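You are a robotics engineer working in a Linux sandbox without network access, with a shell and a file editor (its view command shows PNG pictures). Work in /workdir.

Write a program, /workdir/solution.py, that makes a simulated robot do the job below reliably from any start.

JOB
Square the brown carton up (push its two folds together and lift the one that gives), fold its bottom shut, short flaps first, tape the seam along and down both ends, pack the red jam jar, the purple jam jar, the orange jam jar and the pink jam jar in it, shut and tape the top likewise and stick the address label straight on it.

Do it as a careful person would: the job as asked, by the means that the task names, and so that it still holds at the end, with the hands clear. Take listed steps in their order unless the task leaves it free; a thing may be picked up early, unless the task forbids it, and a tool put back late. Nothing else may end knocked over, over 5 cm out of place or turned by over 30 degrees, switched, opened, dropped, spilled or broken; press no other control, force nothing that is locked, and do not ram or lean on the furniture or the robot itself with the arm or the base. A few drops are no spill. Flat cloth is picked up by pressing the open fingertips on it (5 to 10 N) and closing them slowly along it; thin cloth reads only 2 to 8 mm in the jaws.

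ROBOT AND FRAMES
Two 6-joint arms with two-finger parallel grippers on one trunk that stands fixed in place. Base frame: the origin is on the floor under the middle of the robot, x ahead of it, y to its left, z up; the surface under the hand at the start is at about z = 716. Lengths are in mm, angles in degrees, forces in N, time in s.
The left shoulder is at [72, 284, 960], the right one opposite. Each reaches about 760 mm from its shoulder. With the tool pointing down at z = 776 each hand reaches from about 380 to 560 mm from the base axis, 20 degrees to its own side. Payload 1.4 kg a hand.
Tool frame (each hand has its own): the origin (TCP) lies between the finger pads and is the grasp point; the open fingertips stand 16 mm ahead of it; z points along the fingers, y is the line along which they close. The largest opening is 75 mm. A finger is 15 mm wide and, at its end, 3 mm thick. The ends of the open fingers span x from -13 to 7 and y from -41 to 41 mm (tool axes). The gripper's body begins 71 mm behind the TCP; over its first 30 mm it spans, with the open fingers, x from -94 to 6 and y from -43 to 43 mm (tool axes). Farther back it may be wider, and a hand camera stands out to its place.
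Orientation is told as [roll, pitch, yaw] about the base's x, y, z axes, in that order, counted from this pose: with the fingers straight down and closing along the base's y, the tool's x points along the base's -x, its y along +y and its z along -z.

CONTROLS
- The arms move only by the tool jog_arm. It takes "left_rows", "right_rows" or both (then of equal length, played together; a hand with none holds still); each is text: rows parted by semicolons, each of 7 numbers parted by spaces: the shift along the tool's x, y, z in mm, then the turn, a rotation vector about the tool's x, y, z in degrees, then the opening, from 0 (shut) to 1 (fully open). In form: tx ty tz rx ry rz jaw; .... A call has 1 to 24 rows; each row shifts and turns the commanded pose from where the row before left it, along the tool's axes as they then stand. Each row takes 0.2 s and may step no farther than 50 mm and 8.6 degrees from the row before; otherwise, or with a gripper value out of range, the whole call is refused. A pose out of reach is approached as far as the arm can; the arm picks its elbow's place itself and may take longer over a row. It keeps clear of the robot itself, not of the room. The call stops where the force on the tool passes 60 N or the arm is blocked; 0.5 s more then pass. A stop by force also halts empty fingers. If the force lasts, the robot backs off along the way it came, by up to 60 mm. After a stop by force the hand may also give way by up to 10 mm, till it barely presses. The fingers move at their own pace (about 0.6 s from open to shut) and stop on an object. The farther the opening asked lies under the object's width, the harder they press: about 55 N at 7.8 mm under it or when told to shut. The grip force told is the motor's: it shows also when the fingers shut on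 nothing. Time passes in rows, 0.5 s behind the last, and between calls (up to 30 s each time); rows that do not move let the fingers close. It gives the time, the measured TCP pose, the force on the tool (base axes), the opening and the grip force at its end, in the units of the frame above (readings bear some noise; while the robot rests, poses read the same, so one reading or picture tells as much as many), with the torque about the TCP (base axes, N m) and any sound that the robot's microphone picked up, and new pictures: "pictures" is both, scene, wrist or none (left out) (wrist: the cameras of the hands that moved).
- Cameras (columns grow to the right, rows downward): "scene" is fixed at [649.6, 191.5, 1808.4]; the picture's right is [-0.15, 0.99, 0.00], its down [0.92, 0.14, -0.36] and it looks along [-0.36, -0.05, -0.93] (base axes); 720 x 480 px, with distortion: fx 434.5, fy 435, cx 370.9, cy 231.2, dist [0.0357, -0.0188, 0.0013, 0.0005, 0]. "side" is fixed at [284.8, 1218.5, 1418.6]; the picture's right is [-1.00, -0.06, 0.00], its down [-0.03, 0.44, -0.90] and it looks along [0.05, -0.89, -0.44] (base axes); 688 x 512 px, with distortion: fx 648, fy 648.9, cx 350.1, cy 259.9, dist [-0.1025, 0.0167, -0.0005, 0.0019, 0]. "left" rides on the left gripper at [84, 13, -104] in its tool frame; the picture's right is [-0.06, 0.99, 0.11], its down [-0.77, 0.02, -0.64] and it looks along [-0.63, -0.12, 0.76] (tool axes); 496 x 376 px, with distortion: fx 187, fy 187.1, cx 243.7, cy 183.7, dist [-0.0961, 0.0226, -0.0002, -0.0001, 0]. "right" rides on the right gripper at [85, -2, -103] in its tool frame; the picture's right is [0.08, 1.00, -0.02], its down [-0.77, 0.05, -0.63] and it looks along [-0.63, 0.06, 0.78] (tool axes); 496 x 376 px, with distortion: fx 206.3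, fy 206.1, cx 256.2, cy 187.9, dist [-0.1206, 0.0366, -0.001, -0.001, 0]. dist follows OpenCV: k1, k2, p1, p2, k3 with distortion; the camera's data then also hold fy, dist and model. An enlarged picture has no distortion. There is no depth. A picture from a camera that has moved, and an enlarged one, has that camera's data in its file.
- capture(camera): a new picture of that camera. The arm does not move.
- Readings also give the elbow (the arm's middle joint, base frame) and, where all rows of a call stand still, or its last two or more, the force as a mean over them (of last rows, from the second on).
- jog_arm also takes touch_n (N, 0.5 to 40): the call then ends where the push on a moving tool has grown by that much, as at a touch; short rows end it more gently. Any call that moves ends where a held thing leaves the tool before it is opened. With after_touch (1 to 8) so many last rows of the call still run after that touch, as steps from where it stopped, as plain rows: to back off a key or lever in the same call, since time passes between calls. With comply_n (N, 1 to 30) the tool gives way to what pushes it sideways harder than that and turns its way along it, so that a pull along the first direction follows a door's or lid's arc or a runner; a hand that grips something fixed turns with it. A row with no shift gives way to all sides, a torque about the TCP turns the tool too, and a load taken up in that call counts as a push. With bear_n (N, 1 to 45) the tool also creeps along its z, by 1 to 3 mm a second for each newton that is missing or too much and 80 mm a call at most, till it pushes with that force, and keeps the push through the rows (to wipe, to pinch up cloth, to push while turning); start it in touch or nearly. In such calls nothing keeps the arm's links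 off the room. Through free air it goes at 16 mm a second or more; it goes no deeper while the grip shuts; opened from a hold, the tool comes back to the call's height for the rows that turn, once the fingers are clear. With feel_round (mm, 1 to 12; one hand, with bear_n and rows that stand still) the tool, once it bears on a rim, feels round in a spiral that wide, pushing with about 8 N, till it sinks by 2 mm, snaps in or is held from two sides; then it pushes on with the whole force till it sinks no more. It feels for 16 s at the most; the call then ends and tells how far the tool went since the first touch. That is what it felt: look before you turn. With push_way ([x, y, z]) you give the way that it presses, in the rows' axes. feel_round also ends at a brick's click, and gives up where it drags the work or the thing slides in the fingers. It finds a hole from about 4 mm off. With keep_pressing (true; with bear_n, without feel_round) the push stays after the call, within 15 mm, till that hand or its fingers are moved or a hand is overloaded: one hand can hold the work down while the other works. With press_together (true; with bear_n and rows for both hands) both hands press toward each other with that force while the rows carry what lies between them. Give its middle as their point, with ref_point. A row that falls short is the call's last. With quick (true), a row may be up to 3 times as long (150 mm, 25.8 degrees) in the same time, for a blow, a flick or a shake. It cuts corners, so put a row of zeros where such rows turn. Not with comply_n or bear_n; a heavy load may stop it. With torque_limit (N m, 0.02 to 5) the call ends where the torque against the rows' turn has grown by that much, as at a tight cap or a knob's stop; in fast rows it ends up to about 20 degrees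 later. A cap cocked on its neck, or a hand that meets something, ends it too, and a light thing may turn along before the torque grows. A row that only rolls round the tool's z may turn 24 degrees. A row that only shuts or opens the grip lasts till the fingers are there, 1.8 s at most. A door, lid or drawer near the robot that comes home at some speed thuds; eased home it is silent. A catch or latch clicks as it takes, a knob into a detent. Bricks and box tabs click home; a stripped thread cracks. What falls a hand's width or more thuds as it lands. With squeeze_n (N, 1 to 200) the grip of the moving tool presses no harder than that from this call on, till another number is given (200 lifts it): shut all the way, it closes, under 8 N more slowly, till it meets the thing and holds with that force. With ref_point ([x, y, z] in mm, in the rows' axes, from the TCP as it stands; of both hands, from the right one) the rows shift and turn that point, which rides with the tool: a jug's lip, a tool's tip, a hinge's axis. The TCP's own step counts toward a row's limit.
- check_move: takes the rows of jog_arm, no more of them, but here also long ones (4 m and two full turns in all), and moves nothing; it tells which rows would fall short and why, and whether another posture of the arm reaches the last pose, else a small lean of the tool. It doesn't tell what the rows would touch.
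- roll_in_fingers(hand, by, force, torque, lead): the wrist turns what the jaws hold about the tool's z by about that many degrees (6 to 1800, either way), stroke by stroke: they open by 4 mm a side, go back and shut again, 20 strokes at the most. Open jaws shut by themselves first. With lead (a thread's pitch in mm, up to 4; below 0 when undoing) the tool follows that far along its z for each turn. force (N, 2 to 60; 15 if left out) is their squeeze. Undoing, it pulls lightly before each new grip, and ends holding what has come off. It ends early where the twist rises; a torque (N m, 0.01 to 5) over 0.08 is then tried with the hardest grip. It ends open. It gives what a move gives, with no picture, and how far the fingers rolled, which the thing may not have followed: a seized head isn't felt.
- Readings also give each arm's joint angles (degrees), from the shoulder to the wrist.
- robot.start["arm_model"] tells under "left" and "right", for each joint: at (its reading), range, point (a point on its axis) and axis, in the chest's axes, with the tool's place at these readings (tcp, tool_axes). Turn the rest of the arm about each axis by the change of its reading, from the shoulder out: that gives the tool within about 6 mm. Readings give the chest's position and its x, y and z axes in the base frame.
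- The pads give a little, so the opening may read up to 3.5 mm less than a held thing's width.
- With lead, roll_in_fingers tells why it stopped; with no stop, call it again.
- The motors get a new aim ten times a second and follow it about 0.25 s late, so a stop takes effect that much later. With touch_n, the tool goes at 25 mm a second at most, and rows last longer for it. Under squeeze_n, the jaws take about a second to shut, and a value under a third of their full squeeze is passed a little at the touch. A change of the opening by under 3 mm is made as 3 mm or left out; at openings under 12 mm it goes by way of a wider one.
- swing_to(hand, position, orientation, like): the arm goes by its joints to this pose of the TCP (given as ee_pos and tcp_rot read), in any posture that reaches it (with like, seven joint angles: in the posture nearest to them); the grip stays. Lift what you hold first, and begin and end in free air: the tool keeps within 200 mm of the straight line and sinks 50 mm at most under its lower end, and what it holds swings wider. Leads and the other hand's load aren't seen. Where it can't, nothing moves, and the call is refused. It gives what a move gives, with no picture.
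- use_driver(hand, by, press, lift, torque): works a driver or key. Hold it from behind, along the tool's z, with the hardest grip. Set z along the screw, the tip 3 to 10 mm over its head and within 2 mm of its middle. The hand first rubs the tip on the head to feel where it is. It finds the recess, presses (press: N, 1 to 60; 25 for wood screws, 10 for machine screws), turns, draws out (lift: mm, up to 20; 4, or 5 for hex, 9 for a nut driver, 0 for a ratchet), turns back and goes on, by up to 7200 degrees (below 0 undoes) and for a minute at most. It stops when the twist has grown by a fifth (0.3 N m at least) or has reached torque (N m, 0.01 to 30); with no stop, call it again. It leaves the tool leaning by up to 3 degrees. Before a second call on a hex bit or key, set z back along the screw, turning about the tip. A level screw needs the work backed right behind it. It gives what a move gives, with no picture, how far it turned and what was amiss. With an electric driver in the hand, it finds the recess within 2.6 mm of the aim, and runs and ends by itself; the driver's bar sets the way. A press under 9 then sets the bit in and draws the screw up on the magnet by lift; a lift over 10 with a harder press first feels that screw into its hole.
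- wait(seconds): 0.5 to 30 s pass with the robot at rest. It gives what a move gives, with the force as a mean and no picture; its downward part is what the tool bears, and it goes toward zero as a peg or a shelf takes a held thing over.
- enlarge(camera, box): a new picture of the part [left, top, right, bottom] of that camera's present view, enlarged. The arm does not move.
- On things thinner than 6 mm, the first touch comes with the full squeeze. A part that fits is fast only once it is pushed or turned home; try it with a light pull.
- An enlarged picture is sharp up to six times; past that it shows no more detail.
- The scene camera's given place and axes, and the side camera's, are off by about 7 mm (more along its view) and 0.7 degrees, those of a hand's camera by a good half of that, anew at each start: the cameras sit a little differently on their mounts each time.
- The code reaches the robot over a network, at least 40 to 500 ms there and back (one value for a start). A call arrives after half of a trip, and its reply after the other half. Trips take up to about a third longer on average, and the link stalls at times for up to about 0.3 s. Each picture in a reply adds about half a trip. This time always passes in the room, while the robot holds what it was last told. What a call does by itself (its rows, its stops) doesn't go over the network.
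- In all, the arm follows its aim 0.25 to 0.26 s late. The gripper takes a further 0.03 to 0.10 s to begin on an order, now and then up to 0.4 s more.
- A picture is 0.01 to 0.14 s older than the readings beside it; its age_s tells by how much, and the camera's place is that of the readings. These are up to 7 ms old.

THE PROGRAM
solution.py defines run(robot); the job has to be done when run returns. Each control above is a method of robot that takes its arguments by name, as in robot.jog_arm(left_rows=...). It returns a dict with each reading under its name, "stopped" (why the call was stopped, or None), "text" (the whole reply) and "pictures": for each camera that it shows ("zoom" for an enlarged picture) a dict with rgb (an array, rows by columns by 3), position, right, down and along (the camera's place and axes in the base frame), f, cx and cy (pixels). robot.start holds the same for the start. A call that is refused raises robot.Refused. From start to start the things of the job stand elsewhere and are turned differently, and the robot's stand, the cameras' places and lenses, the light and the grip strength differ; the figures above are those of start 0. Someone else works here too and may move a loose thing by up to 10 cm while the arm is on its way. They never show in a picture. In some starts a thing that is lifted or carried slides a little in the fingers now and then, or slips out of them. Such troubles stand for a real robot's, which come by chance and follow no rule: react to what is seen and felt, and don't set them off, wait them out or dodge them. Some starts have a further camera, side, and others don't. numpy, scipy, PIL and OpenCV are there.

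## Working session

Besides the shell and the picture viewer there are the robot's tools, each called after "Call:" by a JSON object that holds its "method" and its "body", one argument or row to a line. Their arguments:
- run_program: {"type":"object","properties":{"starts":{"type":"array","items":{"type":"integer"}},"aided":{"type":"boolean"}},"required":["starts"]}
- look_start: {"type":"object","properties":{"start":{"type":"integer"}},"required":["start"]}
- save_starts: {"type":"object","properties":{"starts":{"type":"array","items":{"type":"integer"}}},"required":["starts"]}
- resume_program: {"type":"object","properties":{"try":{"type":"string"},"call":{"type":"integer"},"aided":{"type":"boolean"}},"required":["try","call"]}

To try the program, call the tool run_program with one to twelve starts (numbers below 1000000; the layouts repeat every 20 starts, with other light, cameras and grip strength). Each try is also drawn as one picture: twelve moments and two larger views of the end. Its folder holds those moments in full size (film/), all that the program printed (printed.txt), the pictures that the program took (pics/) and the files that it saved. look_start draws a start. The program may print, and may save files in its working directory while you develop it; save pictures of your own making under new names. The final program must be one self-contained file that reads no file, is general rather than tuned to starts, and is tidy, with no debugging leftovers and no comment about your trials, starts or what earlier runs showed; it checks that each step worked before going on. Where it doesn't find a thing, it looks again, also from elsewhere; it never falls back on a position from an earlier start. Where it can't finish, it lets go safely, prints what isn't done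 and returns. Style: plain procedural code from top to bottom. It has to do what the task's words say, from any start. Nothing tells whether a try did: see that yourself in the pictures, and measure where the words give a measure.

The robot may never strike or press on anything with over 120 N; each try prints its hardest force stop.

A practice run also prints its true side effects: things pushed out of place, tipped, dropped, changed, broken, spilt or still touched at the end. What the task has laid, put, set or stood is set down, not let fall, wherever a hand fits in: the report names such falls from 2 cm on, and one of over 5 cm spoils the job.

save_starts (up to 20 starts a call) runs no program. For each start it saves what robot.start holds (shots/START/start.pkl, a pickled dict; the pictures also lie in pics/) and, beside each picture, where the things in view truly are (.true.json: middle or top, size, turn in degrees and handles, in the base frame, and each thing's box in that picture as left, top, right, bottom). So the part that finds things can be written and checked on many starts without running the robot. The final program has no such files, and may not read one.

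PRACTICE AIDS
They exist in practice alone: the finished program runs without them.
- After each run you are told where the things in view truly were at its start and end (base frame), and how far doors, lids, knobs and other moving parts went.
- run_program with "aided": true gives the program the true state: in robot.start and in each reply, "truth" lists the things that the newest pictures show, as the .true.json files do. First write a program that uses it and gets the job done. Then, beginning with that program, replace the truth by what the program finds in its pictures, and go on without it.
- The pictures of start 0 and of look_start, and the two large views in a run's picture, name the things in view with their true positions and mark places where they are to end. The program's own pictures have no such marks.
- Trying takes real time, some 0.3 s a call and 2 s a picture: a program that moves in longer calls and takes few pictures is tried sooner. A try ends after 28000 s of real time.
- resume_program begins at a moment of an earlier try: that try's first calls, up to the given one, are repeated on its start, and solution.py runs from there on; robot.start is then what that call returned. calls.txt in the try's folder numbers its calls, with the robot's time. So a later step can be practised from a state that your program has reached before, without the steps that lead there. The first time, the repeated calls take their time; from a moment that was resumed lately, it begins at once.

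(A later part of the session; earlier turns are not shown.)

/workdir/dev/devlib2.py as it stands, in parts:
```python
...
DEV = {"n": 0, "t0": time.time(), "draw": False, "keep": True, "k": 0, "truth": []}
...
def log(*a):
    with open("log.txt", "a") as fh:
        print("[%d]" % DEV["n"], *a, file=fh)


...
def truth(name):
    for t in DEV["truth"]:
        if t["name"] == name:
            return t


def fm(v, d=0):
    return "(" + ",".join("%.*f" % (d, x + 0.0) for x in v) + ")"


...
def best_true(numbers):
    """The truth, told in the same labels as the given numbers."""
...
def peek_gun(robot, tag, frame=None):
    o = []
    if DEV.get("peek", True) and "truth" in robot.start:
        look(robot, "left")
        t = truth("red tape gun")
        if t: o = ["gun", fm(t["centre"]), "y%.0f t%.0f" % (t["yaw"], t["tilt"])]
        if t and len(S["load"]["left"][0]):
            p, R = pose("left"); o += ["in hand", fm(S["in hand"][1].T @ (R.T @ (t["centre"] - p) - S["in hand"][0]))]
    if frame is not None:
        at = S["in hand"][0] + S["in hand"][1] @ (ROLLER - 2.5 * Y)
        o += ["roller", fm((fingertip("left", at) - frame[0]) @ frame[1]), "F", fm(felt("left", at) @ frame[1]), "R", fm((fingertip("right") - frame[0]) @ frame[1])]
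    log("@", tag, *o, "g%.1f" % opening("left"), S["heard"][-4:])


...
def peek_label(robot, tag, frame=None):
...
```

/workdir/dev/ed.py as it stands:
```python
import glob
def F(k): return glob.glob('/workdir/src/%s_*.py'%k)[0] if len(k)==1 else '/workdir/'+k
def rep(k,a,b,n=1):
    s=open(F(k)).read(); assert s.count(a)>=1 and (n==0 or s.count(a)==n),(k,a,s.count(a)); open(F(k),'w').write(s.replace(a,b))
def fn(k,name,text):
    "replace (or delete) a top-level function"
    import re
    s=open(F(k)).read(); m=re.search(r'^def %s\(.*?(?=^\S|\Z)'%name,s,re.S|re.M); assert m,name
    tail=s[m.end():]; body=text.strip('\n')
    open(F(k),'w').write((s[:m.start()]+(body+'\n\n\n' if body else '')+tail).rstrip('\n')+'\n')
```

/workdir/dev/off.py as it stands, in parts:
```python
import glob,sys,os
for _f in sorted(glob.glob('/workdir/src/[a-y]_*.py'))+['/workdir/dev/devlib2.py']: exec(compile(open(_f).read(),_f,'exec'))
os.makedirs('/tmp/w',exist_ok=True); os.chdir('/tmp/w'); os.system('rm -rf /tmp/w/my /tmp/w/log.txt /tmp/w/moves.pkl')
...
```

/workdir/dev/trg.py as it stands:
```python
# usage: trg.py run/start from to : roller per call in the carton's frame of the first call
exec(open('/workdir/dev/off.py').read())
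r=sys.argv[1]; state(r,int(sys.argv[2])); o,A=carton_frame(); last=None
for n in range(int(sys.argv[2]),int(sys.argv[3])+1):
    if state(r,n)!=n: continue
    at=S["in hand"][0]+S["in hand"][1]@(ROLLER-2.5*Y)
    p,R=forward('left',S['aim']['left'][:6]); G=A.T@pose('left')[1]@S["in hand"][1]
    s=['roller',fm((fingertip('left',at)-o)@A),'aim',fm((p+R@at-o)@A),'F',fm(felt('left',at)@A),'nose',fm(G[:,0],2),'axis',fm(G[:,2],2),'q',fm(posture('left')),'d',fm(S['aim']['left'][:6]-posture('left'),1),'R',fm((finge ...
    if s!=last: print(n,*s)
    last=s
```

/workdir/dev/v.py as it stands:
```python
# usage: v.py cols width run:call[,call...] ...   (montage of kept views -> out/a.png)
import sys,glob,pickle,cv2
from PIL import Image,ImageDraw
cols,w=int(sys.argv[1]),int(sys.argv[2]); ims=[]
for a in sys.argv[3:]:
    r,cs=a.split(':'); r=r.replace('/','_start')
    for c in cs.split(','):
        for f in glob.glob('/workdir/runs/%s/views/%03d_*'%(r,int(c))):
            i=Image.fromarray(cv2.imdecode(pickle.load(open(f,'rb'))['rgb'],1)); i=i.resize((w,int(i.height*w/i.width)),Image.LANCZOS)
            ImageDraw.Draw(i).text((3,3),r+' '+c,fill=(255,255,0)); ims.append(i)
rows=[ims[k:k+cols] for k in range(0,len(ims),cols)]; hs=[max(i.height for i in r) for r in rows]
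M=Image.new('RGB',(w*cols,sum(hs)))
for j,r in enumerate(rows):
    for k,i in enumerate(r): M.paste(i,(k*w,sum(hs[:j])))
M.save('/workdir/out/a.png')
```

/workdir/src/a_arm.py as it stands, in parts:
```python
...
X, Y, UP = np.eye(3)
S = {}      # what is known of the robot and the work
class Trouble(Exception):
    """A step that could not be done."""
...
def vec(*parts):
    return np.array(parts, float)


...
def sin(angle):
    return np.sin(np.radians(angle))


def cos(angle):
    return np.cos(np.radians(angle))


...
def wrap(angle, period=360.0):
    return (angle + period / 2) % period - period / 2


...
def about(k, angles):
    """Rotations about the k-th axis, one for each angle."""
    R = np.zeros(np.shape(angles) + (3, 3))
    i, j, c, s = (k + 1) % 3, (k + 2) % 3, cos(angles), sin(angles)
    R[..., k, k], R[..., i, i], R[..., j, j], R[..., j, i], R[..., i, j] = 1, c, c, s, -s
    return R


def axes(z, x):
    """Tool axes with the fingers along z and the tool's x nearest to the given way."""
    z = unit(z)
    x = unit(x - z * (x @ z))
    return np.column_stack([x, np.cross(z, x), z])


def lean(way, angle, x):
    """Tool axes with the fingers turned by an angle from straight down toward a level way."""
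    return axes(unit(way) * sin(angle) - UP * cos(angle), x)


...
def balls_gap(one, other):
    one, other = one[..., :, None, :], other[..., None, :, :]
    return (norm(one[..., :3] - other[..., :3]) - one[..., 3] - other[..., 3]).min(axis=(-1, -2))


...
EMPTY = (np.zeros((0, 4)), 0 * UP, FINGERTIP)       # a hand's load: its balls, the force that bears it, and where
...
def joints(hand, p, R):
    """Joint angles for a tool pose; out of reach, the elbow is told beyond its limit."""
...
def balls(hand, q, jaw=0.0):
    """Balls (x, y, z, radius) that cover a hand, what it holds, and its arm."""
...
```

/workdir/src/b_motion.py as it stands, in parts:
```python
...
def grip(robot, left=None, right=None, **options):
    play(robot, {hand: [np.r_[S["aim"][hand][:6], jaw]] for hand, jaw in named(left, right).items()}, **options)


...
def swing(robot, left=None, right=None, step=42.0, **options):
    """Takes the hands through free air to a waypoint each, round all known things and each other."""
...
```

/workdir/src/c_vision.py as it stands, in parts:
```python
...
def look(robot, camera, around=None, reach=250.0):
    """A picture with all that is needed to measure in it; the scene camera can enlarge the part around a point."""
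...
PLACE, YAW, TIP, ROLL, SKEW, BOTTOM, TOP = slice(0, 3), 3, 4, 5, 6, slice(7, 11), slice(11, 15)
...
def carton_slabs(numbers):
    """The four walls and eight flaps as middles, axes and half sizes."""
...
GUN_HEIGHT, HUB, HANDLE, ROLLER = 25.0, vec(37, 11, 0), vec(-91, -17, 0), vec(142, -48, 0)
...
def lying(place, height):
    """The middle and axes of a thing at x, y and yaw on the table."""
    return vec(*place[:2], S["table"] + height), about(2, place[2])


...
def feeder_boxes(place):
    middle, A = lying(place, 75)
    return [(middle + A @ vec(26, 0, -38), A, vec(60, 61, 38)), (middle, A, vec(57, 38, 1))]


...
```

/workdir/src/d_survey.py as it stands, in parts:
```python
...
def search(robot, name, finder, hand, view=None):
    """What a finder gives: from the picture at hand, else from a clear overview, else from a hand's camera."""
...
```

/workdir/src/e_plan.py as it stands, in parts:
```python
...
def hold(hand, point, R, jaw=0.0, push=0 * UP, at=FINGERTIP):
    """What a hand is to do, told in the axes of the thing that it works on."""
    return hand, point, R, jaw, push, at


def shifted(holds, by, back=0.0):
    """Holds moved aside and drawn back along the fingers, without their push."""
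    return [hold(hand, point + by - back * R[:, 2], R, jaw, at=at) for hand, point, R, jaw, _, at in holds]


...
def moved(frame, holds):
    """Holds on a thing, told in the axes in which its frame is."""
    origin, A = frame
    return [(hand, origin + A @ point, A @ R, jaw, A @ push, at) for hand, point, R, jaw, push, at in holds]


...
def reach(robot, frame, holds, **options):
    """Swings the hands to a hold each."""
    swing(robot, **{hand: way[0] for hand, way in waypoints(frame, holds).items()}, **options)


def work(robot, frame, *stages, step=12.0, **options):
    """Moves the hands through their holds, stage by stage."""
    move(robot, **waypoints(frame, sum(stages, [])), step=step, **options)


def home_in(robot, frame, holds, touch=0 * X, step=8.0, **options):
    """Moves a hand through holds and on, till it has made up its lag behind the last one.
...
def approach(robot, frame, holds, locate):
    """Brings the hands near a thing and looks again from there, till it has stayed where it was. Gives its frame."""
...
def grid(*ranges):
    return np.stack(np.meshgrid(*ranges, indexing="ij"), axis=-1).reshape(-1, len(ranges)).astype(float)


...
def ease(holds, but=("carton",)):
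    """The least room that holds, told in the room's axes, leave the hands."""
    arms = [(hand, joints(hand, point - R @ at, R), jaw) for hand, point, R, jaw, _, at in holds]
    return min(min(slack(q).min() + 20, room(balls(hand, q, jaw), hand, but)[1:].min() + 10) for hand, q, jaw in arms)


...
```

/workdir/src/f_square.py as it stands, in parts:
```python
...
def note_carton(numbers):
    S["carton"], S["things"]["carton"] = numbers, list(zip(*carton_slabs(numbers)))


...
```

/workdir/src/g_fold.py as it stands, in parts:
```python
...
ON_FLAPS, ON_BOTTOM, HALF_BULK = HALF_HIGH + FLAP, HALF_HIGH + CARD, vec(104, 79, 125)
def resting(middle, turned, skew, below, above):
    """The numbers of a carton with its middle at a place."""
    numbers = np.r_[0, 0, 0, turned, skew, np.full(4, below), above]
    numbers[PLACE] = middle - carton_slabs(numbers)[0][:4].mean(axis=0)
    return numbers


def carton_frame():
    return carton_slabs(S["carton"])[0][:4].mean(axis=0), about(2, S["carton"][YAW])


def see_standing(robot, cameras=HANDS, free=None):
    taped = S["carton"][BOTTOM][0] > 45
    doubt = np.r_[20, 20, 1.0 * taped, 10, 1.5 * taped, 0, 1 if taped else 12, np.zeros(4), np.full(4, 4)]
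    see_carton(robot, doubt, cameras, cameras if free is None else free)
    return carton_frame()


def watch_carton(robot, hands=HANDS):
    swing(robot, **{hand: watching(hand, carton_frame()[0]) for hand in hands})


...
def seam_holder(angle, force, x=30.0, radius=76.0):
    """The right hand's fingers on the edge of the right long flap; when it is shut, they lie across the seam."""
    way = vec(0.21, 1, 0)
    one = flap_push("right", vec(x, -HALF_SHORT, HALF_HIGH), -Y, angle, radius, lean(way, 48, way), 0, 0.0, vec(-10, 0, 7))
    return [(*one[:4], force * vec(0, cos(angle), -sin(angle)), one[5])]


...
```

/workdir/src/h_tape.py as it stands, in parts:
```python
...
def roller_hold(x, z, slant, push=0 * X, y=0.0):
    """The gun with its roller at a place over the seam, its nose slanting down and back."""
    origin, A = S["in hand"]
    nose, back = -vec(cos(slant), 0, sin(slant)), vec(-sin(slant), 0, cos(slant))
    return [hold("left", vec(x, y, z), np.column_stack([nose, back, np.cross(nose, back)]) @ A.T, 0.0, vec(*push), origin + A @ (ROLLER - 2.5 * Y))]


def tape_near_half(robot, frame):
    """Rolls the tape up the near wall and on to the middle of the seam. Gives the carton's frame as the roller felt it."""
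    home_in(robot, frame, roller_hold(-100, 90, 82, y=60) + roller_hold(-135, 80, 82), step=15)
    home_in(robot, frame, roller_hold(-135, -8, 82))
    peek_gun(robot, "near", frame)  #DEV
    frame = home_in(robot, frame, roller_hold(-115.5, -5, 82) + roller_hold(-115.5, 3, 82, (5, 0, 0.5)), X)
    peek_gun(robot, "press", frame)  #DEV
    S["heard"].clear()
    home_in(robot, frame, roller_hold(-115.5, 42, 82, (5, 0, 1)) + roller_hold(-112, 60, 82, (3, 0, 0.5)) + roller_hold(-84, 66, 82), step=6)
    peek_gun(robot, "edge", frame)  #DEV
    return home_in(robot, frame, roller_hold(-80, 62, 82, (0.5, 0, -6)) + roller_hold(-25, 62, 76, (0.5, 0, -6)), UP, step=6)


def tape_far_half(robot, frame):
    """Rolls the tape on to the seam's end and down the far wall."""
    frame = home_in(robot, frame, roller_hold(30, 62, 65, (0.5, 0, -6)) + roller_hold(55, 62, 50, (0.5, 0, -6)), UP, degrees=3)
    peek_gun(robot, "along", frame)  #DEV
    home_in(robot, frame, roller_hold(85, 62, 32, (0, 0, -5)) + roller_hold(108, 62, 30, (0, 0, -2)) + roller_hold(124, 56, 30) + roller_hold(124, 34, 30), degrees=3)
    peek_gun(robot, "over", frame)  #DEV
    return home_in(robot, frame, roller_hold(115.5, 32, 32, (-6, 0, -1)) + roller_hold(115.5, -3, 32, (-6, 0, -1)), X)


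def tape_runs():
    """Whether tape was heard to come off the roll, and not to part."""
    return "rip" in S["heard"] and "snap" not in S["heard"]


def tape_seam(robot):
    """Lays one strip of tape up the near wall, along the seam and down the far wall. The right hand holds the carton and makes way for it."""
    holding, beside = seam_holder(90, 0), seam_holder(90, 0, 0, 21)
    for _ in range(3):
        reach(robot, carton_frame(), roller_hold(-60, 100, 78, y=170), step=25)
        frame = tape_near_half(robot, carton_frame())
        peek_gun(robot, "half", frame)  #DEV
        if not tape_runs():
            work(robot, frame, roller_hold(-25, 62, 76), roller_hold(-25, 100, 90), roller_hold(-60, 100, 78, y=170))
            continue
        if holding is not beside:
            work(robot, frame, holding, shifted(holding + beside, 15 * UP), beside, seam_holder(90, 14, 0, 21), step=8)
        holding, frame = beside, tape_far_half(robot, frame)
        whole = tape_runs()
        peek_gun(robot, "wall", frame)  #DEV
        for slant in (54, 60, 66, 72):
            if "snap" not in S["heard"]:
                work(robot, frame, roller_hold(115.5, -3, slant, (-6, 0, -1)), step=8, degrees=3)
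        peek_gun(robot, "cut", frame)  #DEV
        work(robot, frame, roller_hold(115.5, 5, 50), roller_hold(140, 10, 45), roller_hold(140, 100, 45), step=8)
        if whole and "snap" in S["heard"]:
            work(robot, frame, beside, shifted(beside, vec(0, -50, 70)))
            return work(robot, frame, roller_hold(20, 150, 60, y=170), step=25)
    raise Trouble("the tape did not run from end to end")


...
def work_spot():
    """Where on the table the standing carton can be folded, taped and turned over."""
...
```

```bash
cd /workdir && dev/l 078 450 8 | awk '/>> heard/{h=$0; next} /go /{h=""} {if(h)print h; h=""; print}' | cut -c1-150; python3 dev/v.py 2 800 078/8:$(grep "inspect " runs/078_start8/log.txt | sed 's/\[\([0-9]*\)\].*/\1/' | paste -sd,)
```

```text
== 8
[452]    lag (-2,0,3)
[453]    lag (-4,-2,1)
[454]    >> heard: rip
[454]    lag (-6,2,-1)
[455] go (-115.5, 10, 82, (5, 0, 0.5)) (-115,-2,10) (5,3,4)
[456] go (-115.5, 14, 82, (5, 0, 0.5)) (-115,-3,13) (5,5,6)
[457] go (-115.5, 18, 82, (5, 0, 0.5)) (-115,-3,17) (5,5,5) rip
[458] go (-115.5, 22, 82, (5, 0, 0.5)) (-115,-3,21) (5,5,5)
[459] go (-115.5, 26, 82, (5, 0, 0.5)) (-115,-3,25) (5,4,5)
[460] go (-115.5, 30, 82, (5, 0, 0.5)) (-115,-3,29) (5,5,5)
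[461] go (-115.5, 34, 82, (5, 0, 0.5)) (-115,-2,34) (5,3,4) rip
[462] go (-115.5, 38, 82, (5, 0, 0.5)) (-115,-3,39) (5,3,3)
[463] go (-115.5, 42, 82, (5, 0, 0.5)) (-115,-3,43) (5,2,3)
[464]    lag (-3,2,0)
[465] go (-84, 62, 80, (0.5, 0, -6)) (-79,-1,62) (0,0,-5) rip
[466] go (-77, 62, 80, (0.5, 0, -6)) (-76,0,62) (0,0,-6)
[467] go (-70, 62, 80, (0.5, 0, -6)) (-70,-1,62) (0,1,-5)
[468] go (-63, 62, 80, (0.5, 0, -6)) (-66,0,62) (0,0,-6) rip
[469] go (-56, 62, 80, (0.5, 0, -6)) (-59,0,62) (0,0,-6)
[470] go (-49, 62, 80, (0.5, 0, -6)) (-52,-1,62) (1,2,-5)
[471] go (-42, 62, 80, (0.5, 0, -6)) (-45,-2,62) (1,2,-5) rip
[472] go (-35, 62, 80, (0.5, 0, -6)) (-39,-3,62) (1,2,-4)
[473] go (-28, 62, 80, (0.5, 0, -6)) (-32,-1,62) (1,1,-5) rip
[474]    lag (1,0,0)
[474]    !! ARMS 8 / 36 4
[477]    >> heard: rip, rip, rip
[477]    lag (-3,1,2)
[478] go (61, 62, 46.4, (0, 0, -5)) (60,-1,62) (0,0,-5)
[479] go (67, 62, 42.8, (0, 0, -5)) (66,0,62) (0,0,-4)
[480] go (73, 62, 39.2, (0, 0, -5)) (70,-2,62) (0,1,-5) rip
[481] go (79, 62, 35.6, (0, 0, -5)) (78,-1,61) (0,0,-5)
[482] go (85, 62, 32.0, (0, 0, -5)) (84,-1,61) (0,0,-4) rip
[483]    lag (-3,3,-2)
[484] go (109.5, 28, 32, (-6, 0, -1)) (109,5,24) (-6,-1,0)
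[485] go (109.5, 24, 32, (-6, 0, -1)) (108,5,23) (-6,-1,0)
[486] go (109.5, 20, 32, (-6, 0, -1)) (108,4,21) (-6,-1,0)
[487] go (109.5, 16, 32, (-6, 0, -1)) (108,4,18) (-6,-2,0)
[488] go (109.5, 12, 32, (-6, 0, -1)) (108,4,13) (-7,-1,-1)
[489] go (109.5, 8, 32, (-6, 0, -1)) (108,3,8) (-7,-1,-1) snap rip
[490] @ wall gun (569,135,904) y-152 t91 in hand (0,-2,7) roller (108,3,8) F (-7,-1,-1) R (1,-45,55) g21.9 ['snap', 'rip']
[491] go (109.5, 8, 32, (-10, 0, -1)) (69,15,15) (-6,0,1) rip
[492] go (109.5, 8, 22, (-6, 0, -1)) (72,13,16) (0,1,1)
[493] go (112, 8, 30) (112,-1,5) (-1,0,-1)
[494] go (124, 8, 30) (127,-3,11) (-1,0,-1)
[495] go (124, 42, 30) (126,-1,36) (0,0,0)
[496] go (109.5, 42, 30, (-6, 0, -1)) (67,16,55) (-1,0,0)
[497] go (109.5, 38, 30, (-6, 0, -1)) (67,16,54) (-2,0,-1)
[498] go (109.5, 34, 30, (-6, 0, -1)) (67,16,54) (-2,0,-1)
[499] go (109.5, 30, 30, (-6, 0, -1)) (67,16,54) (-2,0,-2)
[500] go (109.5, 26, 30, (-6, 0, -1)) (67,16,54) (-2,0,-2)
[501] go (109.5, 22, 30, (-6, 0, -1)) (69,17,52) (-3,-1,-3)
[502] go (109.5, 18, 30, (-6, 0, -1)) (71,15,30) (-2,0,0)
[503] go (109.5, 14, 30, (-6, 0, -1)) (71,16,30) (-2,0,0)
[504] go (109.5, 10, 30, (-6, 0, -1)) (71,16,25) (-2,0,-1)
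[505] go (109.5, 6, 30, (-6, 0, -1)) (71,15,19) (-2,0,-1)
[506] go (109.5, 6, 40, (-6, 0, -1)) (70,14,10) (-3,-1,-1)
[507] go (109.5, 6, 46, (-6, 0, -1)) (70,14,8) (-4,0,-1)
[508] go (109.5, 6, 52, (-6, 0, -1)) (69,13,5) (-4,0,-2) rip
[509] go (109.5, 6, 58, (-6, 0, -1)) (72,14,5) (-4,-1,-2) snap
[519] @ laid gun (328,323,755) y-52 t0 g59.8 ['snap']
[523] inspect right
[527] inspect left
[530] inspect
```

```bash
cd /workdir && cat > /tmp/e.py <<'E'
exec(open('/workdir/dev/ed.py').read())
rep('h','origin + A @ (ROLLER - 2.5 * Y))]','origin + A @ (ROLLER + vec(0, -2.5, 4)))]')
rep('dev/devlib2.py','(ROLLER - 2.5 * Y)','(ROLLER + vec(0, -2.5, 4))')
rep('dev/trg.py','(ROLLER-2.5*Y)','(ROLLER + vec(0, -2.5, 4))')
rep('dev/devlib2.py','''        look(robot, "left")
        t = truth("red tape gun")
        if t: o = ["gun", fm(t["centre"]), "y%.0f t%.0f" % (t["yaw"], t["tilt"])]
''','''        DEV["truths"] = [look(robot, "left" if frame is None else "scene")["truth"]]
        t = truth("red tape gun")
        if t: o = ["gun", fm(t["centre"]), "y%.0f t%.0f" % (t["yaw"], t["tilt"])]
        c = best_true(S["carton"]) if t and frame is not None else None
        if c is not None:
            C, m = about(2, c[YAW]), carton_slabs(np.nan_to_num(c))[0][:4].mean(axis=0)
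            o = ["gun", fm((t["centre"] - m) @ C - 3 * Y), "y%.0f t%.0f" % (wrap(t["yaw"] - c[YAW], 180), t["tilt"]), "carton", fm((m - frame[0]) @ frame[1]), "y%.0f" % (c[YAW] - S["carton"][YAW])]
''')
fn('h','tape_near_half','''
def tape_ran():
    """Whether tape was heard to come off the roll, and not to part, since this was last asked."""
    heard, S["heard"] = S["heard"], []
    return "rip" in heard and "snap" not in heard


def tape_near_half(robot, frame):
    """Rolls the tape up the near wall and on to the middle of the seam. Gives the carton's frame as the roller felt it, and whether the tape ran."""
    home_in(robot, frame, roller_hold(-100, 90, 82, y=60) + roller_hold(-135, 80, 82), step=15)
    home_in(robot, frame, roller_hold(-135, 7, 82))
    frame = home_in(robot, frame, roller_hold(-115.5, 7, 82, (5, 0, 0)), X)
    peek_gun(robot, "press", frame)  #DEV
    S["heard"].clear()
    home_in(robot, frame, roller_hold(-115.5, 42, 82, (5, 0, 1)) + roller_hold(-112, 60, 82, (3, 0, 0.5)) + roller_hold(-90, 66, 82), step=6)
    on_wall = tape_ran()
    frame = home_in(robot, frame, roller_hold(-87, 62, 82, (0.5, 0, -6)) + roller_hold(-25, 62, 76, (0.5, 0, -6)), UP, step=6)
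    peek_gun(robot, "half", frame)  #DEV
    return frame, on_wall and tape_ran()
''')
fn('h','tape_far_half','''
def tape_far_half(robot, frame):
    """Rolls the tape on to the seam's end and down the far wall, and tips the gun till its blade cuts. Tells whether it did."""
    frame = home_in(robot, frame, roller_hold(30, 62, 65, (0.5, 0, -6)) + roller_hold(55, 62, 50, (0.5, 0, -6)), UP, degrees=3)
    home_in(robot, frame, roller_hold(88, 62, 32, (0, 0, -5)) + roller_hold(108, 62, 30, (0, 0, -2)) + roller_hold(124, 56, 30) + roller_hold(124, 40, 30), degrees=3)
    on_top = tape_ran()
    frame = home_in(robot, frame, roller_hold(115.5, 39, 32, (-5, 0, -1), -4), X)
    peek_gun(robot, "wall", frame)  #DEV
    round_edge = tape_ran()
    home_in(robot, frame, roller_hold(115.5, 7, 32, (-5, 0, -1), -4))
    whole = on_top and round_edge and tape_ran()
    for slant in (50, 56, 62, 68):
        if "snap" not in S["heard"]:
            work(robot, frame, roller_hold(115.5, 9, slant, (-5, 0, -1), -4), step=8, degrees=3)
    peek_gun(robot, "cut", frame)  #DEV
    work(robot, frame, roller_hold(115.5, 12, 50), roller_hold(140, 15, 45), roller_hold(140, 100, 45), step=8)
    return whole and "snap" in S["heard"]
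''')
fn('h','tape_runs','')
fn('h','tape_seam','''
def tape_seam(robot):
    """Lays one strip of tape up the near wall, along the seam and down the far wall. The right hand holds the carton and makes way for it."""
    holding, beside = seam_holder(90, 0), seam_holder(90, 0, 0, 21)
    for aside in (0, -6, 6, 0):
        middle, A = carton_frame()
        reach(robot, (middle, A), roller_hold(-60, 100, 78, y=170), step=25)
        frame, ran = tape_near_half(robot, (middle + aside * A[:, 1], A))
        if ran and holding is not beside:
            work(robot, carton_frame(), holding, shifted(holding + beside, 15 * UP), beside, seam_holder(90, 14, 0, 21), step=8)
            holding = beside
        if not ran:
            work(robot, frame, roller_hold(-25, 62, 76), roller_hold(-25, 100, 90), roller_hold(-60, 100, 78, y=170))
        elif tape_far_half(robot, frame):
            work(robot, frame, beside, shifted(beside, vec(0, -50, 70)))
            return work(robot, frame, roller_hold(20, 150, 60, y=170), step=25)
    raise Trouble("the tape did not run from end to end")
''')
E
python3 /tmp/e.py; cat src/f_square.py src/i_pack.py
```

```text
# ---------------------------------------------------------------- keeping track of the carton

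def note_carton(numbers):
    S["carton"], S["things"]["carton"] = numbers, list(zip(*carton_slabs(numbers)))


def relocated(view, numbers):
    """The carton's numbers after a search for its shape all round the place where it was."""
    seen, found = from_above(view, card), []
    for turned in range(-40, 41, 8):
        trial = numbers + turned * np.eye(15)[YAW]
        inside = distance_inside(covered(view, carton_slabs(trial), 0))
        weights = np.where(inside > 0, np.where(inside < 20, 1, 0.4), -1.0 * (inside > -20)).astype(np.float32)
        _, score, _, (j, i) = cv2.minMaxLoc(cv2.matchTemplate(np.pad(seen, 45), weights, cv2.TM_CCORR))
        trial[:2] += vec(i - 45, j - 45) * CELL * (view["eye"][2] - numbers[2]) / (view["eye"][2] - S["table"])
        found.append((score, *trial))
    return vec(*max(found)[1:])


def see_carton(robot, doubt, cameras=(), free=HANDS):
    """Measures the carton's numbers that are in doubt. If it is not plain to see, the free hands make way and look as well."""
    for _ in range(2):
        middle = carton_slabs(S["carton"])[0].mean(axis=0)
        views = [look(robot, "scene", middle, 300)] + [look(robot, camera) for camera in cameras]
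        fits = [fit(views, brown, carton_slabs, S["carton"], doubt, (24, 14, 8, 5, 4))]
        if fits[0][2] < 0.8:
            fits.append(fit(views, brown, carton_slabs, relocated(views[0], S["carton"]), doubt, (24, 14, 8, 5, 4)))
        numbers, cover, share = max(fits, key=lambda found: found[2])
        tell_carton(views, numbers, doubt, cover, [f[2] for f in fits])  #DEV
        if share > 0.55 and cover[0, 0] + cover[1, 1] < 16:
            return note_carton(numbers)
        cameras = free
        swing(robot, **{hand: watching(hand, middle) for hand in free})
    raise Trouble("the carton was not found")


def see_lying(robot):
    """The frame of the carton that lies on its front wall."""
    see_carton(robot, vec(20, 20, 0, 8, 0, 0, 20 * (S["carton"][SKEW] > 5), 0, 2, 10, 2, 0, 2, 2, 2))
    return lying(carton_place(), 0)


def carton_place():
    return S["carton"][[0, 1, YAW]]


# ---------------------------------------------------------------- squaring up

NEAR_PAD = vec(0, 37.5, 6)


def face_holder(force):
    return [hold("left", vec(75, 25, 9), lean(X, 40, -Y - X), 0.0, -UP * force)]


def flap_lifter(angle, force):
    """The open right hand with its near pad against the edge of the upper layer's long flap."""
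    inward, onward = vec(0, cos(angle), -sin(angle)), vec(0, sin(angle), cos(angle))
    push = force * (inward * np.interp(angle, (10, 45), (1, 0.1)) + onward * np.interp(angle, (0, 4, 25), (-0.4, 0.4, 1.7)))
    return [hold("right", vec(160, -HALF_HIGH, 9.5) - FLAP * inward, lean(Y, 14 + angle / 3, X), 1.0, push, NEAR_PAD)]


def layer_holder(x, force):
    return [hold("left", vec(x, -111, CARD), axes(vec(0.4, 0.68, -1), 0.15 * Y - X), 0.0, -UP * force)]


def fold_pusher(angle):
    push = vec(-np.interp(angle, (10, 45), (11, 6)), 0, np.interp(angle, (2, 14, 40), (0, 2, 0)))
    return [hold("right", vec(100 + 150 * cos(angle), -100, 150 * sin(angle) - 5), lean(-X, 15, -Y), 0.0, push)]


def wall_pusher(angle, force):
    part = np.interp(angle, (40, 90), (0, 1))
    point = 100 * X + (150 - 20 * part) * vec(cos(angle), 0, sin(angle)) - (1 - part) * vec(5, 0, 12) - 15 * Y
    push = force * (part * vec(-sin(angle), 0, cos(angle)) - 1.5 * (1 - part) * X)
    return [hold("right", point, lean(-X, 36, 0.5 * X - Y), 0.0, push)]


def squaring_place(places):
    """The best of some places for squaring the flat carton up, and the room there."""
    bulk = grid(np.linspace(-100, 250, 9), np.linspace(-124, 124, 7), [15], [0])
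    bulk = np.vstack([bulk * (1, 1, 0.3, 1), *[grid([-103 - rise], np.linspace(-120, 120, 7), [rise], [-8]) for rise in (30, 58, 80, 106)]])
    stages = [face_holder(20) + shifted(flap_lifter(0, 0), -12 * Y), face_holder(20) + flap_lifter(70, 0),
              layer_holder(78, 22) + shifted(fold_pusher(2), 16 * X), fold_pusher(75), layer_holder(30, 22)]
    return best_place(places, bulk, stages, ("carton",), norm((places - carton_place()) * (1, 1, 3)) / 60)


def drag_flat(robot):
    """Slides the flat carton under two fingertips to where both hands can work on it."""
    def fingers(place, down=0.0, onward=vec(0, 0, 0), up=0.0):
        points, ahead = placed(np.array([place, place + onward / 10]), np.array([(-70, 25, 8, 0), (215, 25, 8, 0)]))[..., :3]
        lengths = norm(ahead - points)[:, None] + 0.2
        pushes = down * (0.4 + lengths / lengths.max()) * (0.66 * (ahead - points) / lengths - UP)
        return [tip(hand, point + UP * up, outward(hand, point), 0.0, push) for hand, point, push in zip(HANDS, points, pushes)]

    goal, most = squaring_place(grid(np.arange(420, 540, 10), np.arange(-90, 240, 10), np.arange(-110, -69, 5)))
    log("flat goal", fm(goal), round(most))  #DEV
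    for _ in range(4):
        if squaring_place(carton_place()[None])[1] > min(most - 5, 15):
            return
        swing(robot, *fingers(carton_place(), up=60))
        see_lying(robot)
        start = carton_place()
        stages = [fingers(start, up=30), fingers(start), fingers(start, 4)]
        stages += [fingers(place, 6, goal - start) for place in np.linspace(start, goal, 6)]
        move(robot, *map(list, zip(*stages, fingers(goal, 4), fingers(goal), fingers(goal, up=60))), step=10)
        note_carton(np.r_[goal[:2], S["carton"][2], goal[2], S["carton"][TIP:]])
        see_lying(robot)


def open_folds(robot):
    """Bends up a flap of the upper layer, pins the lower layer there, and pushes the far fold in and up."""
    beside = shifted(flap_lifter(0, 0), -12 * Y)
    hover = shifted(face_holder(0) + beside, 45 * UP)
    frame = approach(robot, lying(carton_place(), 0), hover, see_lying)
    work(robot, frame, hover, face_holder(0) + beside, face_holder(20) + beside)
    work(robot, frame, flap_lifter(0, 0), *[flap_lifter(angle, 4) for angle in (0, *sweep(4, 66))], step=7, or_less=True)
    peek(robot, "lifted")  #DEV
    work(robot, frame, face_holder(20) + flap_lifter(52, 0), face_holder(0) + shifted(flap_lifter(45, 0), vec(0, -15, 15)),
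         shifted(face_holder(0) + flap_lifter(45, 0), vec(0, 0, 70)))
    S["carton"][BOTTOM][2] = -34
    beside = shifted(fold_pusher(2), 16 * X)
    hover = shifted(layer_holder(78, 0), 0, 50) + shifted(beside, 45 * UP)
    frame = approach(robot, see_lying(robot), hover, see_lying)
    work(robot, frame, hover, layer_holder(78, 0) + beside, layer_holder(78, 22) + shifted(fold_pusher(2), -3 * UP))
    peek(robot, "pinned")  #DEV
    work(robot, frame, *map(fold_pusher, sweep(2, 75)), step=7)
    peek(robot, "opened")  #DEV
    work(robot, frame, layer_holder(78, 22) + shifted(fold_pusher(65), 70 * X), layer_holder(78, 0), shifted(layer_holder(78, 0), 0, 50))
    S["carton"][SKEW] = 28


def set_creases(robot):
    """Pushes the half-open carton far over and holds it there, so that it springs back to square."""
    skew = S["carton"][SKEW]
    beside = shifted(wall_pusher(skew, 0), 35 * X)
    hover = shifted(layer_holder(30, 0), 0, 50) + shifted(beside, 30 * UP)
    frame = approach(robot, lying(carton_place(), 0), hover, see_lying)
    work(robot, frame, hover, layer_holder(30, 0) + beside, layer_holder(30, 22) + wall_pusher(skew, 0))
    work(robot, frame, *[wall_pusher(angle, 4) for angle in sweep(skew, 140)])
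    peek(robot, "over")  #DEV
    robot.wait(seconds=25)
    work(robot, frame, *[wall_pusher(angle, 2) for angle in sweep(132, 84)], shifted(wall_pusher(75, 0), 60 * X))
    work(robot, frame, layer_holder(30, 0), shifted(layer_holder(30, 0), 0, 50))
    S["carton"][SKEW] = 88


def square_up(robot):
    for _ in range(8):
        see_lying(robot)
        if S["carton"][SKEW] > 78:
            return
        if S["carton"][SKEW] > 17:
            set_creases(robot)
        else:
            drag_flat(robot)
            open_folds(robot)
    raise Trouble("the carton does not stay square")


# ---------------------------------------------------------------- packing the jars

JAMS = {"red": (1.05, 0.2, -0.8), "purple": (0.4, -0.1, -0.9), "orange": (0.7, 0.85, -0.4), "pink": (0.85, -0.1, -0.3)}
SLOTS = {"red": (46, 36), "purple": (46, -36), "orange": (-46, 36), "pink": (-46, -36)}
ON_LID = vec(-2, 0, -3)


def jam_samples(view, lids, lid):
    """The colours that a picture shows of a jar's side, between its lid and its paper band."""
    toward = atan(*(view["eye"] - lid[:3])[1::-1]) + np.linspace(-45, 45, 9)
    points = lid[:3] + lid[3] * np.array([(1.08 * cos(angle), 1.08 * sin(angle), -down) for angle in toward for down in (0.75, 0.9, 1.05)])
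    nearer = jar_boxes([one for one in lids if norm(one[:3] - view["eye"]) < norm(lid[:3] - view["eye"])])
    seen = in_sight(view, points) & ~pierced(view, points, joined(disc(lid[:3] - 10 * UP, lid[3] + 3), *[slab(*box) for box in nearer]))
    return sample(view["hues"], project(view, points[None]))[0][seen]


def first_jar(robot, lids, colours):
    """The lid of the jar with the first of the colours."""
    views = []
    for count in (3, 6) if len(lids) > 1 else ():
        for q in survey_postures(robot, "right", np.array(lids)[:, :3] - 20 * UP, (0.5, 0.7), 260, count):
            swing(robot, right=(*forward("right", q), 0.0))
            views.append(look(robot, "right"))
        samples = [np.vstack([jam_samples(view, lids, lid) for view in views]) for lid in lids]
        if min(map(len, samples)) >= 12:
            seen, known = np.array([np.median(some, axis=0) for some in samples]), np.array([JAMS[colour] for colour in colours])
            log("jams", *[fm(lid[:2]) + fm(x * 100) + str(len(k)) for lid, x, k in zip(lids, seen, samples)], fm(sorted((seen[list(order)] * known).sum() for order in itertools.permutations(range(len(lids))))[-2:], 2))  #DEV
            return lids[max(itertools.permutations(range(len(lids))), key=lambda order: (seen[list(order)] * known).sum())[0]]
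    if len(lids) > 1:
        raise Trouble("the jams' colours cannot be seen")
    return lids[0]


def jar_grasp(lid):
    """The tool's axes for taking a jar by its lid, as upright as the reach and the neighbours allow."""
    def merit(option):
        R = about(2, option[0]) @ about(1, option[1]) @ about(0, option[2]) @ DOWN_POSE
        least = ease([hold("right", lid[:3] + UP * rise, R, 1.0, at=ON_LID) for rise in (0, 28)], ())
        return min(least, 16) + min(least, 24) / 4 - norm(option[1:]) / 2 - abs(wrap(option[0])) / 100, R

    best = max(grid(np.arange(-180, 180, 12), (0, 5, -5, 10, -10, 16, -16), (0, 6, -6)), key=lambda option: merit(option)[0])
    log("grasp", fm(best), "%.0f" % merit(best)[0])  #DEV
    return merit(best)[1]


def take_jar(robot, colours):
    """Takes the jar of the first of the colours that are left, and gives its height."""
    for _ in range(4):
        lids = see_jars(robot, overview(robot), len(colours))
        lid = first_jar(robot, lids, colours)
        others = jar_boxes([one for one in lids if one is not lid])
        S["things"]["jars"] = others
        R = jar_grasp(lid)
        S["things"]["jars"] = jar_boxes(lids)
        swing(robot, watching("left", carton_frame()[0], 40), tip("right", lid[:3] + 55 * UP, R, 1.0))
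        again = find_lids(look(robot, "right"), lid, 45, lid[2] - S["table"], lid[3] + np.arange(-0.5, 2.1, 0.5))
        if again and norm(again[0][:2] - lid[:2]) < 12:
            break
    else:
        raise Trouble("the jar does not stay in its place")
    height, around = JAR_SHAPE * lid[3], [hold("right", lid[:3], R, 1.0, at=ON_LID)]
    home_in(robot, ROOM, shifted(around, 28 * UP))
    work(robot, ROOM, around, step=8)
    grip(robot, right=0.0)
    peek_jars(robot, "gripped")  #DEV
    if abs(opening("right") - 2 * lid[3]) > 7:
        raise Trouble("the jar was missed")
    S["things"]["jars"] = others
    S["load"]["right"] = np.array([(*ON_LID - down * R[2], lid[3] + 4) for down in (22, height - 22)]), 1.4 * UP, -30 * R[2]
    work(robot, ROOM, [hold("right", lid[:3] + UP * rise, R, at=ON_LID) for rise in (28, 98)])
    return ON_LID - height * R[2]


def pack_jar(robot, colour):
    foot = take_jar(robot, list(JAMS)[list(JAMS).index(colour):])
    x, y = SLOTS[colour]

    def lowered(height, jaw=0.0):
        return [hold("right", vec(x, y, height + 2 * CARD - ON_BOTTOM), axes(-UP, y * Y), jaw, at=foot)]

    def locate(robot):
        return see_standing(robot, ("left",), free=())

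    frame = approach(robot, locate(robot), lowered(192), locate)
    home_in(robot, frame, lowered(188))
    home_in(robot, frame, sum(map(lowered, np.linspace(165, 45, 5)), []), step=12)
    work(robot, frame, lowered(20), lowered(-2), step=8)
    peek_jars(robot, "in", frame)  #DEV
    if opening("right") < 35:
        raise Trouble("the jar was lost")
    S["load"]["right"] = EMPTY
    work(robot, frame, lowered(0))
    jaw = (opening("right") + 14) / 75
    grip(robot, right=jaw)
    work(robot, frame, *[lowered(height, jaw) for height in np.linspace(25, 160, 6)], step=15)
    peek_jars(robot, "out", frame)  #DEV
```

```bash
cd /workdir && cat > /tmp/e.py <<'E'
exec(open('/workdir/dev/ed.py').read())
rep('h','roller_hold(115.5, 7, 32, (-5, 0, -1), -4)','roller_hold(115.5, 10, 32, (-5, 0, -1), -4)')
rep('h','roller_hold(115.5, 9, slant,','roller_hold(115.5, 12, slant,')
E
python3 /tmp/e.py; cat > src/j_label.py <<'E'


# ---------------------------------------------------------------- the label

# The label's frame lies at its middle, with x from its free end into the feeder.

def label_pinch(bearing, side, tilt, jaw):
    """The left hand's fingers over and under the label's free end, which they bend up by a tilt."""
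    way, bend = vec(cos(bearing), sin(bearing), 0), about(1, tilt)
    point = bend @ vec(-5 - 9 * abs(way[1]), -18 * way[1], 0) - 34 * X
    return [hold("left", point, bend @ axes(way, side * np.cross(way, UP)), jaw, at=vec(-3, 0, 14))]


def label_laying(bearing, side):
    """The pinch as it comes down: the label's hanging end lands first."""
    return [shifted(label_pinch(bearing, side, tilt, 0.0), vec(x, 0, z))[0] for x, z, tilt in ((14, 105, 24), (14, 45, 24), (6, 24, 29), (1, 7, 34))]


def label_presser(x, force, y=-5.0):
    return [hold("right", vec(x, y, 0), lean(vec(0.45, 1, 0), 35, -X), 0.0, -UP * force)]


def label_spot():
    middle, A = carton_frame()
    return middle + A @ vec(0, 26, ON_BOTTOM), A


def see_label(robot):
    S["label"] = search(robot, "label", find_label, "left")
    S["things"]["feeder"] = feeder_boxes(S["label"])
    return lying(S["label"], 75)


def label_grasp():
    """The bearing, the side and the tilt of a pinch that suits both the feeder and the carton."""
    def merit(option):
        bearing, side, tilt = option
        taking, laying = label_pinch(*option, 0.6), moved(label_spot(), label_laying(bearing, side))
        holds = moved(lying(S["label"], 75), shifted(taking, 0, 20) + shifted(taking, 10 * UP, 35)) + laying + shifted(laying[-1:], 0, 30)
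        arms = [balls(hand, joints(hand, point - R @ at, R)) for hand, point, R, _, _, at in holds[-1:] + moved(label_spot(), label_presser(30, 0))]
        DEV["parts"] = ease(holds[:2], ("feeder",)), ease(holds[2:]), balls_gap(*arms)  #DEV
        return min(ease(holds, ("carton", "feeder")), balls_gap(*arms), 20) - abs(bearing + 20) / 15 - tilt / 2

    best = max(grid(np.arange(-80, 30, 10), (1, -1), (14, 20, 26, 32, 38)), key=merit)
    log("label grasp", fm(best), "%.0f" % merit(best), fm(DEV["parts"]))  #DEV
    return best


def stick_label(robot):
    """Peels the label off by its free end, lays it along the seam and dabs it down."""
    watch_carton(robot)
    see_standing(robot)
    overview(robot)
    frame = see_label(robot)
    bearing, side, tilt = label_grasp()
    around, taken = (label_pinch(bearing, side, tilt, jaw) for jaw in (0.6, 0.0))
    frame = approach(robot, frame, shifted(around, 10 * UP, 35), see_label)
    home_in(robot, frame, shifted(around, 0, 25))
    work(robot, frame, around, step=8)
    grip(robot, 0.0)
    peek_label(robot, "shut")  #DEV
    work(robot, frame, shifted(taken, 60 * UP), shifted(taken, 130 * UP), step=5)
    peek_label(robot, "up")  #DEV
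    laying = label_laying(bearing, side)
    _, _, R, *_, at = laying[0]
    S["load"]["left"] = np.array([(*at + middle @ R, 45) for middle in (vec(30, 0, -15), vec(60, 0, -50))]), *EMPTY[1:]
    frame = approach(robot, label_spot(), laying[:1], lambda robot: see_standing(robot, ()) and label_spot())
    peek_label(robot, "over", frame)  #DEV
    home_in(robot, frame, laying[:1])
    work(robot, frame, laying, step=6)
    S["load"]["left"] = EMPTY
    peek_label(robot, "laid", frame)  #DEV
    reach(robot, frame, shifted(label_presser(30, 0), 60 * UP))
    work(robot, frame, label_presser(30, 0), label_presser(30, 6), step=8)
    grip(robot, 0.15)
    freed = [(*laying[-1][:3], 0.15, *laying[-1][4:])]
    work(robot, frame, shifted(freed, 0, 35), shifted(freed, 80 * UP, 45), step=6)
    peek_label(robot, "back", frame)  #DEV
    work(robot, frame, label_presser(30, 0), shifted(label_presser(30, 0), 20 * UP), step=8)
    swing(robot, aside("left"))
    for x in (10, -15, -35, -50, 50):
        hover = shifted(label_presser(x, 0), 20 * UP)
        work(robot, frame, hover, label_presser(x, 0), label_presser(x, 6), label_presser(x, 0), hover, step=8)
    work(robot, frame, shifted(label_presser(50, 0), 80 * UP))
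    peek_label(robot, "done", frame)  #DEV
E
./mk; cat > /tmp/t.txt <<'E'
S["spot"],m=work_spot()
note_carton(resting(lying(S["spot"], ON_BOTTOM)[0], (S["spot"][2], 90, 0), 90, 90, np.full(4,90)))
S["things"].pop("jars")
overview=lambda r: swing(r,aside("left"),aside("right"))
log(fm(S["spot"]),fm(S["label"]))
stick_label(robot)
LOG[:]=[l for l in LOG if 'lag' not in l]
E
dev/dr /tmp/t.txt 300
```

```text
0 3s [0](400,0,36) (303,418,3) [2]label grasp (-40,-1,14) -7 (1,1,55) [5]~lean l 15 [7]~lean l 28 [7]!! BEAM left 5 / 29 1 [16]~lean l 12 [16]!! BEAM left 12 / 21 1
1 2s [0](410,-40,24) (539,337,21) [2]label grasp (-30,-1,26) 6 (19,28,35)
2 2s [0](430,10,28) (544,506,-25) [2]label grasp (10,-1,14) -15 (19,10,-6) [14]!! ARMS 13 / 14 -21 [15]!! ARMS 0 / 2 -21 [16]~lean l 8 [16]!! ARMS 21 / 22 -71 [17]!! ARMS 0 / 9 -71 [18]!! ARMS 0 / 24 -56
3 2s [0](390,-40,32) (367,366,-13) [2]label grasp (-40,-1,14) 1 (14,9,55) [7]~lean l 35
4 2s [0](400,10,28) (431,411,-6) [2]label grasp (-50,-1,14) 1 (10,13,74) [2]~lean l 22 [4]~lean l 23 [5]~lean l 28 [7]~lean l 39
5 3s [0](410,60,28) (461,517,1) [2]label grasp (-10,-1,14) -6 (13,10,2) [2]~lean l 11 [3]~lean l 11 [13]!! ARMS 13 / 14 -25 [14]!! ARMS 0 / 2 -25 [15]!! ARMS 0 / 22 -25
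6 2s [0](420,30,28) (501,516,-15) [2]label grasp (-30,-1,14) -14 (-7,31,35) [2]~lean l 39 [2]!! LIMIT left 24 / 26 [  59.7   69.8   76.    84.7  167.3 -121.9] [4]~lean l 39 [5]~lean l 39 [5]!! LIMIT left 0 / 5 [  57.6   75.    70.4   90.5  167.6 -118.1] [6]!! LIMIT left 0 / 2 [  55.1   76.6   68.6  
7 2s [0](410,-30,24) (479,345,-14) [2]label grasp (-50,-1,14) -1 (8,11,74) [2]~lean l 34 [3]~lean l 39 [4]~lean l 39 [6]~lean l 39 [6]!! LIMIT left 26 / 28 [  41.    41.   107.5   92.   168.7 -116.5]
8 2s [0](400,10,28) (415,452,14) [2]label grasp (-20,-1,32) 0 (19,16,16) [13]!! ARMS 12 / 13 -11 [14]!! ARMS 0 / 2 -11 [15]!! ARMS 0 / 22 -11
9 2s [0](420,30,28) (484,435,19) [2]label grasp (-30,-1,32) 2 (26,19,35)
10 2s [0](400,130,32) (368,557,39) [2]label grasp (-40,-1,14) -3 (5,15,54) [2]~lean l 39 [3]~lean l 39 [4]~lean l 11 [24]~lean r 10
11 2s [0](380,-50,36) (374,346,-3) [2]label grasp (-50,-1,14) -4 (10,5,74) [7]~lean l 39 [17]~lean l 9
12 2s [0](410,-40,24) (443,337,-8) [2]label grasp (-50,-1,14) -6 (3,4,74) [2]~lean l 24 [4]~lean l 27 [5]~lean l 26 [7]~lean l 39 [7]!! LIMIT left 20 / 29 [  43.7   46.3  115.7   85.6  168.5 -115. ] [9]!! LIMIT left 0 / 50 [  41.5   37.1  117.8   84.4  167.  -116. ]
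13 2s [0](390,50,36) (363,433,7) [2]label grasp (-50,-1,14) -13 (11,-4,74) [7]~lean l 39 [13]~lean l 8 [17]~lean l 10
14 2s [0](430,-20,28) (542,397,-30) [2]label grasp (-30,-1,14) -15 (-7,30,35) [2]~lean l 39 [2]!! LIMIT left 23 / 25 [  44.7   74.3   71.7   90.3  167.5 -117.3] [3]~lean l 39 [3]!! LIMIT left 0 / 3 [  44.1   75.6   70.8   90.5  167.7 -117.5] [4]~lean l 39 [4]!! LIMIT left 0 / 5 [  42.6   77.3   69.1
15 2s [0](430,-40,28) (539,456,-5) [2]label grasp (-20,-1,14) 9 (17,35,16) [12]!! ARMS 12 / 13 -11 [13]!! ARMS 0 / 2 -11 [14]!! ARMS 0 / 22 -11
16 2s [0](420,-40,28) (551,402,-19) [2]label grasp (-10,-1,14) -6 (19,31,2) [14]!! ARMS 10 / 13 -22 [15]!! ARMS 0 / 2 -22 [16]!! ARMS 0 / 22 -22 [17]!! ARMS 0 / 8 -12 [18]!! ARMS 0 / 27 -6
17 2s [0](410,-30,24) (364,360,-24) [2]label grasp (-30,-1,14) 7 (15,27,35) [6]~lean l 25
18 3s [0](400,20,28) (492,430,31) [2]label grasp (-20,-1,26) 1 (15,14,16) [12]!! ARMS 13 / 14 -11 [13]!! ARMS 0 / 2 -11 [14]!! ARMS 0 / 22 -11
19 2s [0](430,90,28) (444,558,-1) [2]label grasp (-40,-1,14) -8 (-0,21,55) [2]~lean l 33 [4]~lean l 27 [5]~lean l 39 [7]~lean l 39 [7]!! LIMIT left 21 / 28 [  67.4   48.9   94.7   86.8  169.8 -118.1] [27]~lean r 8
```

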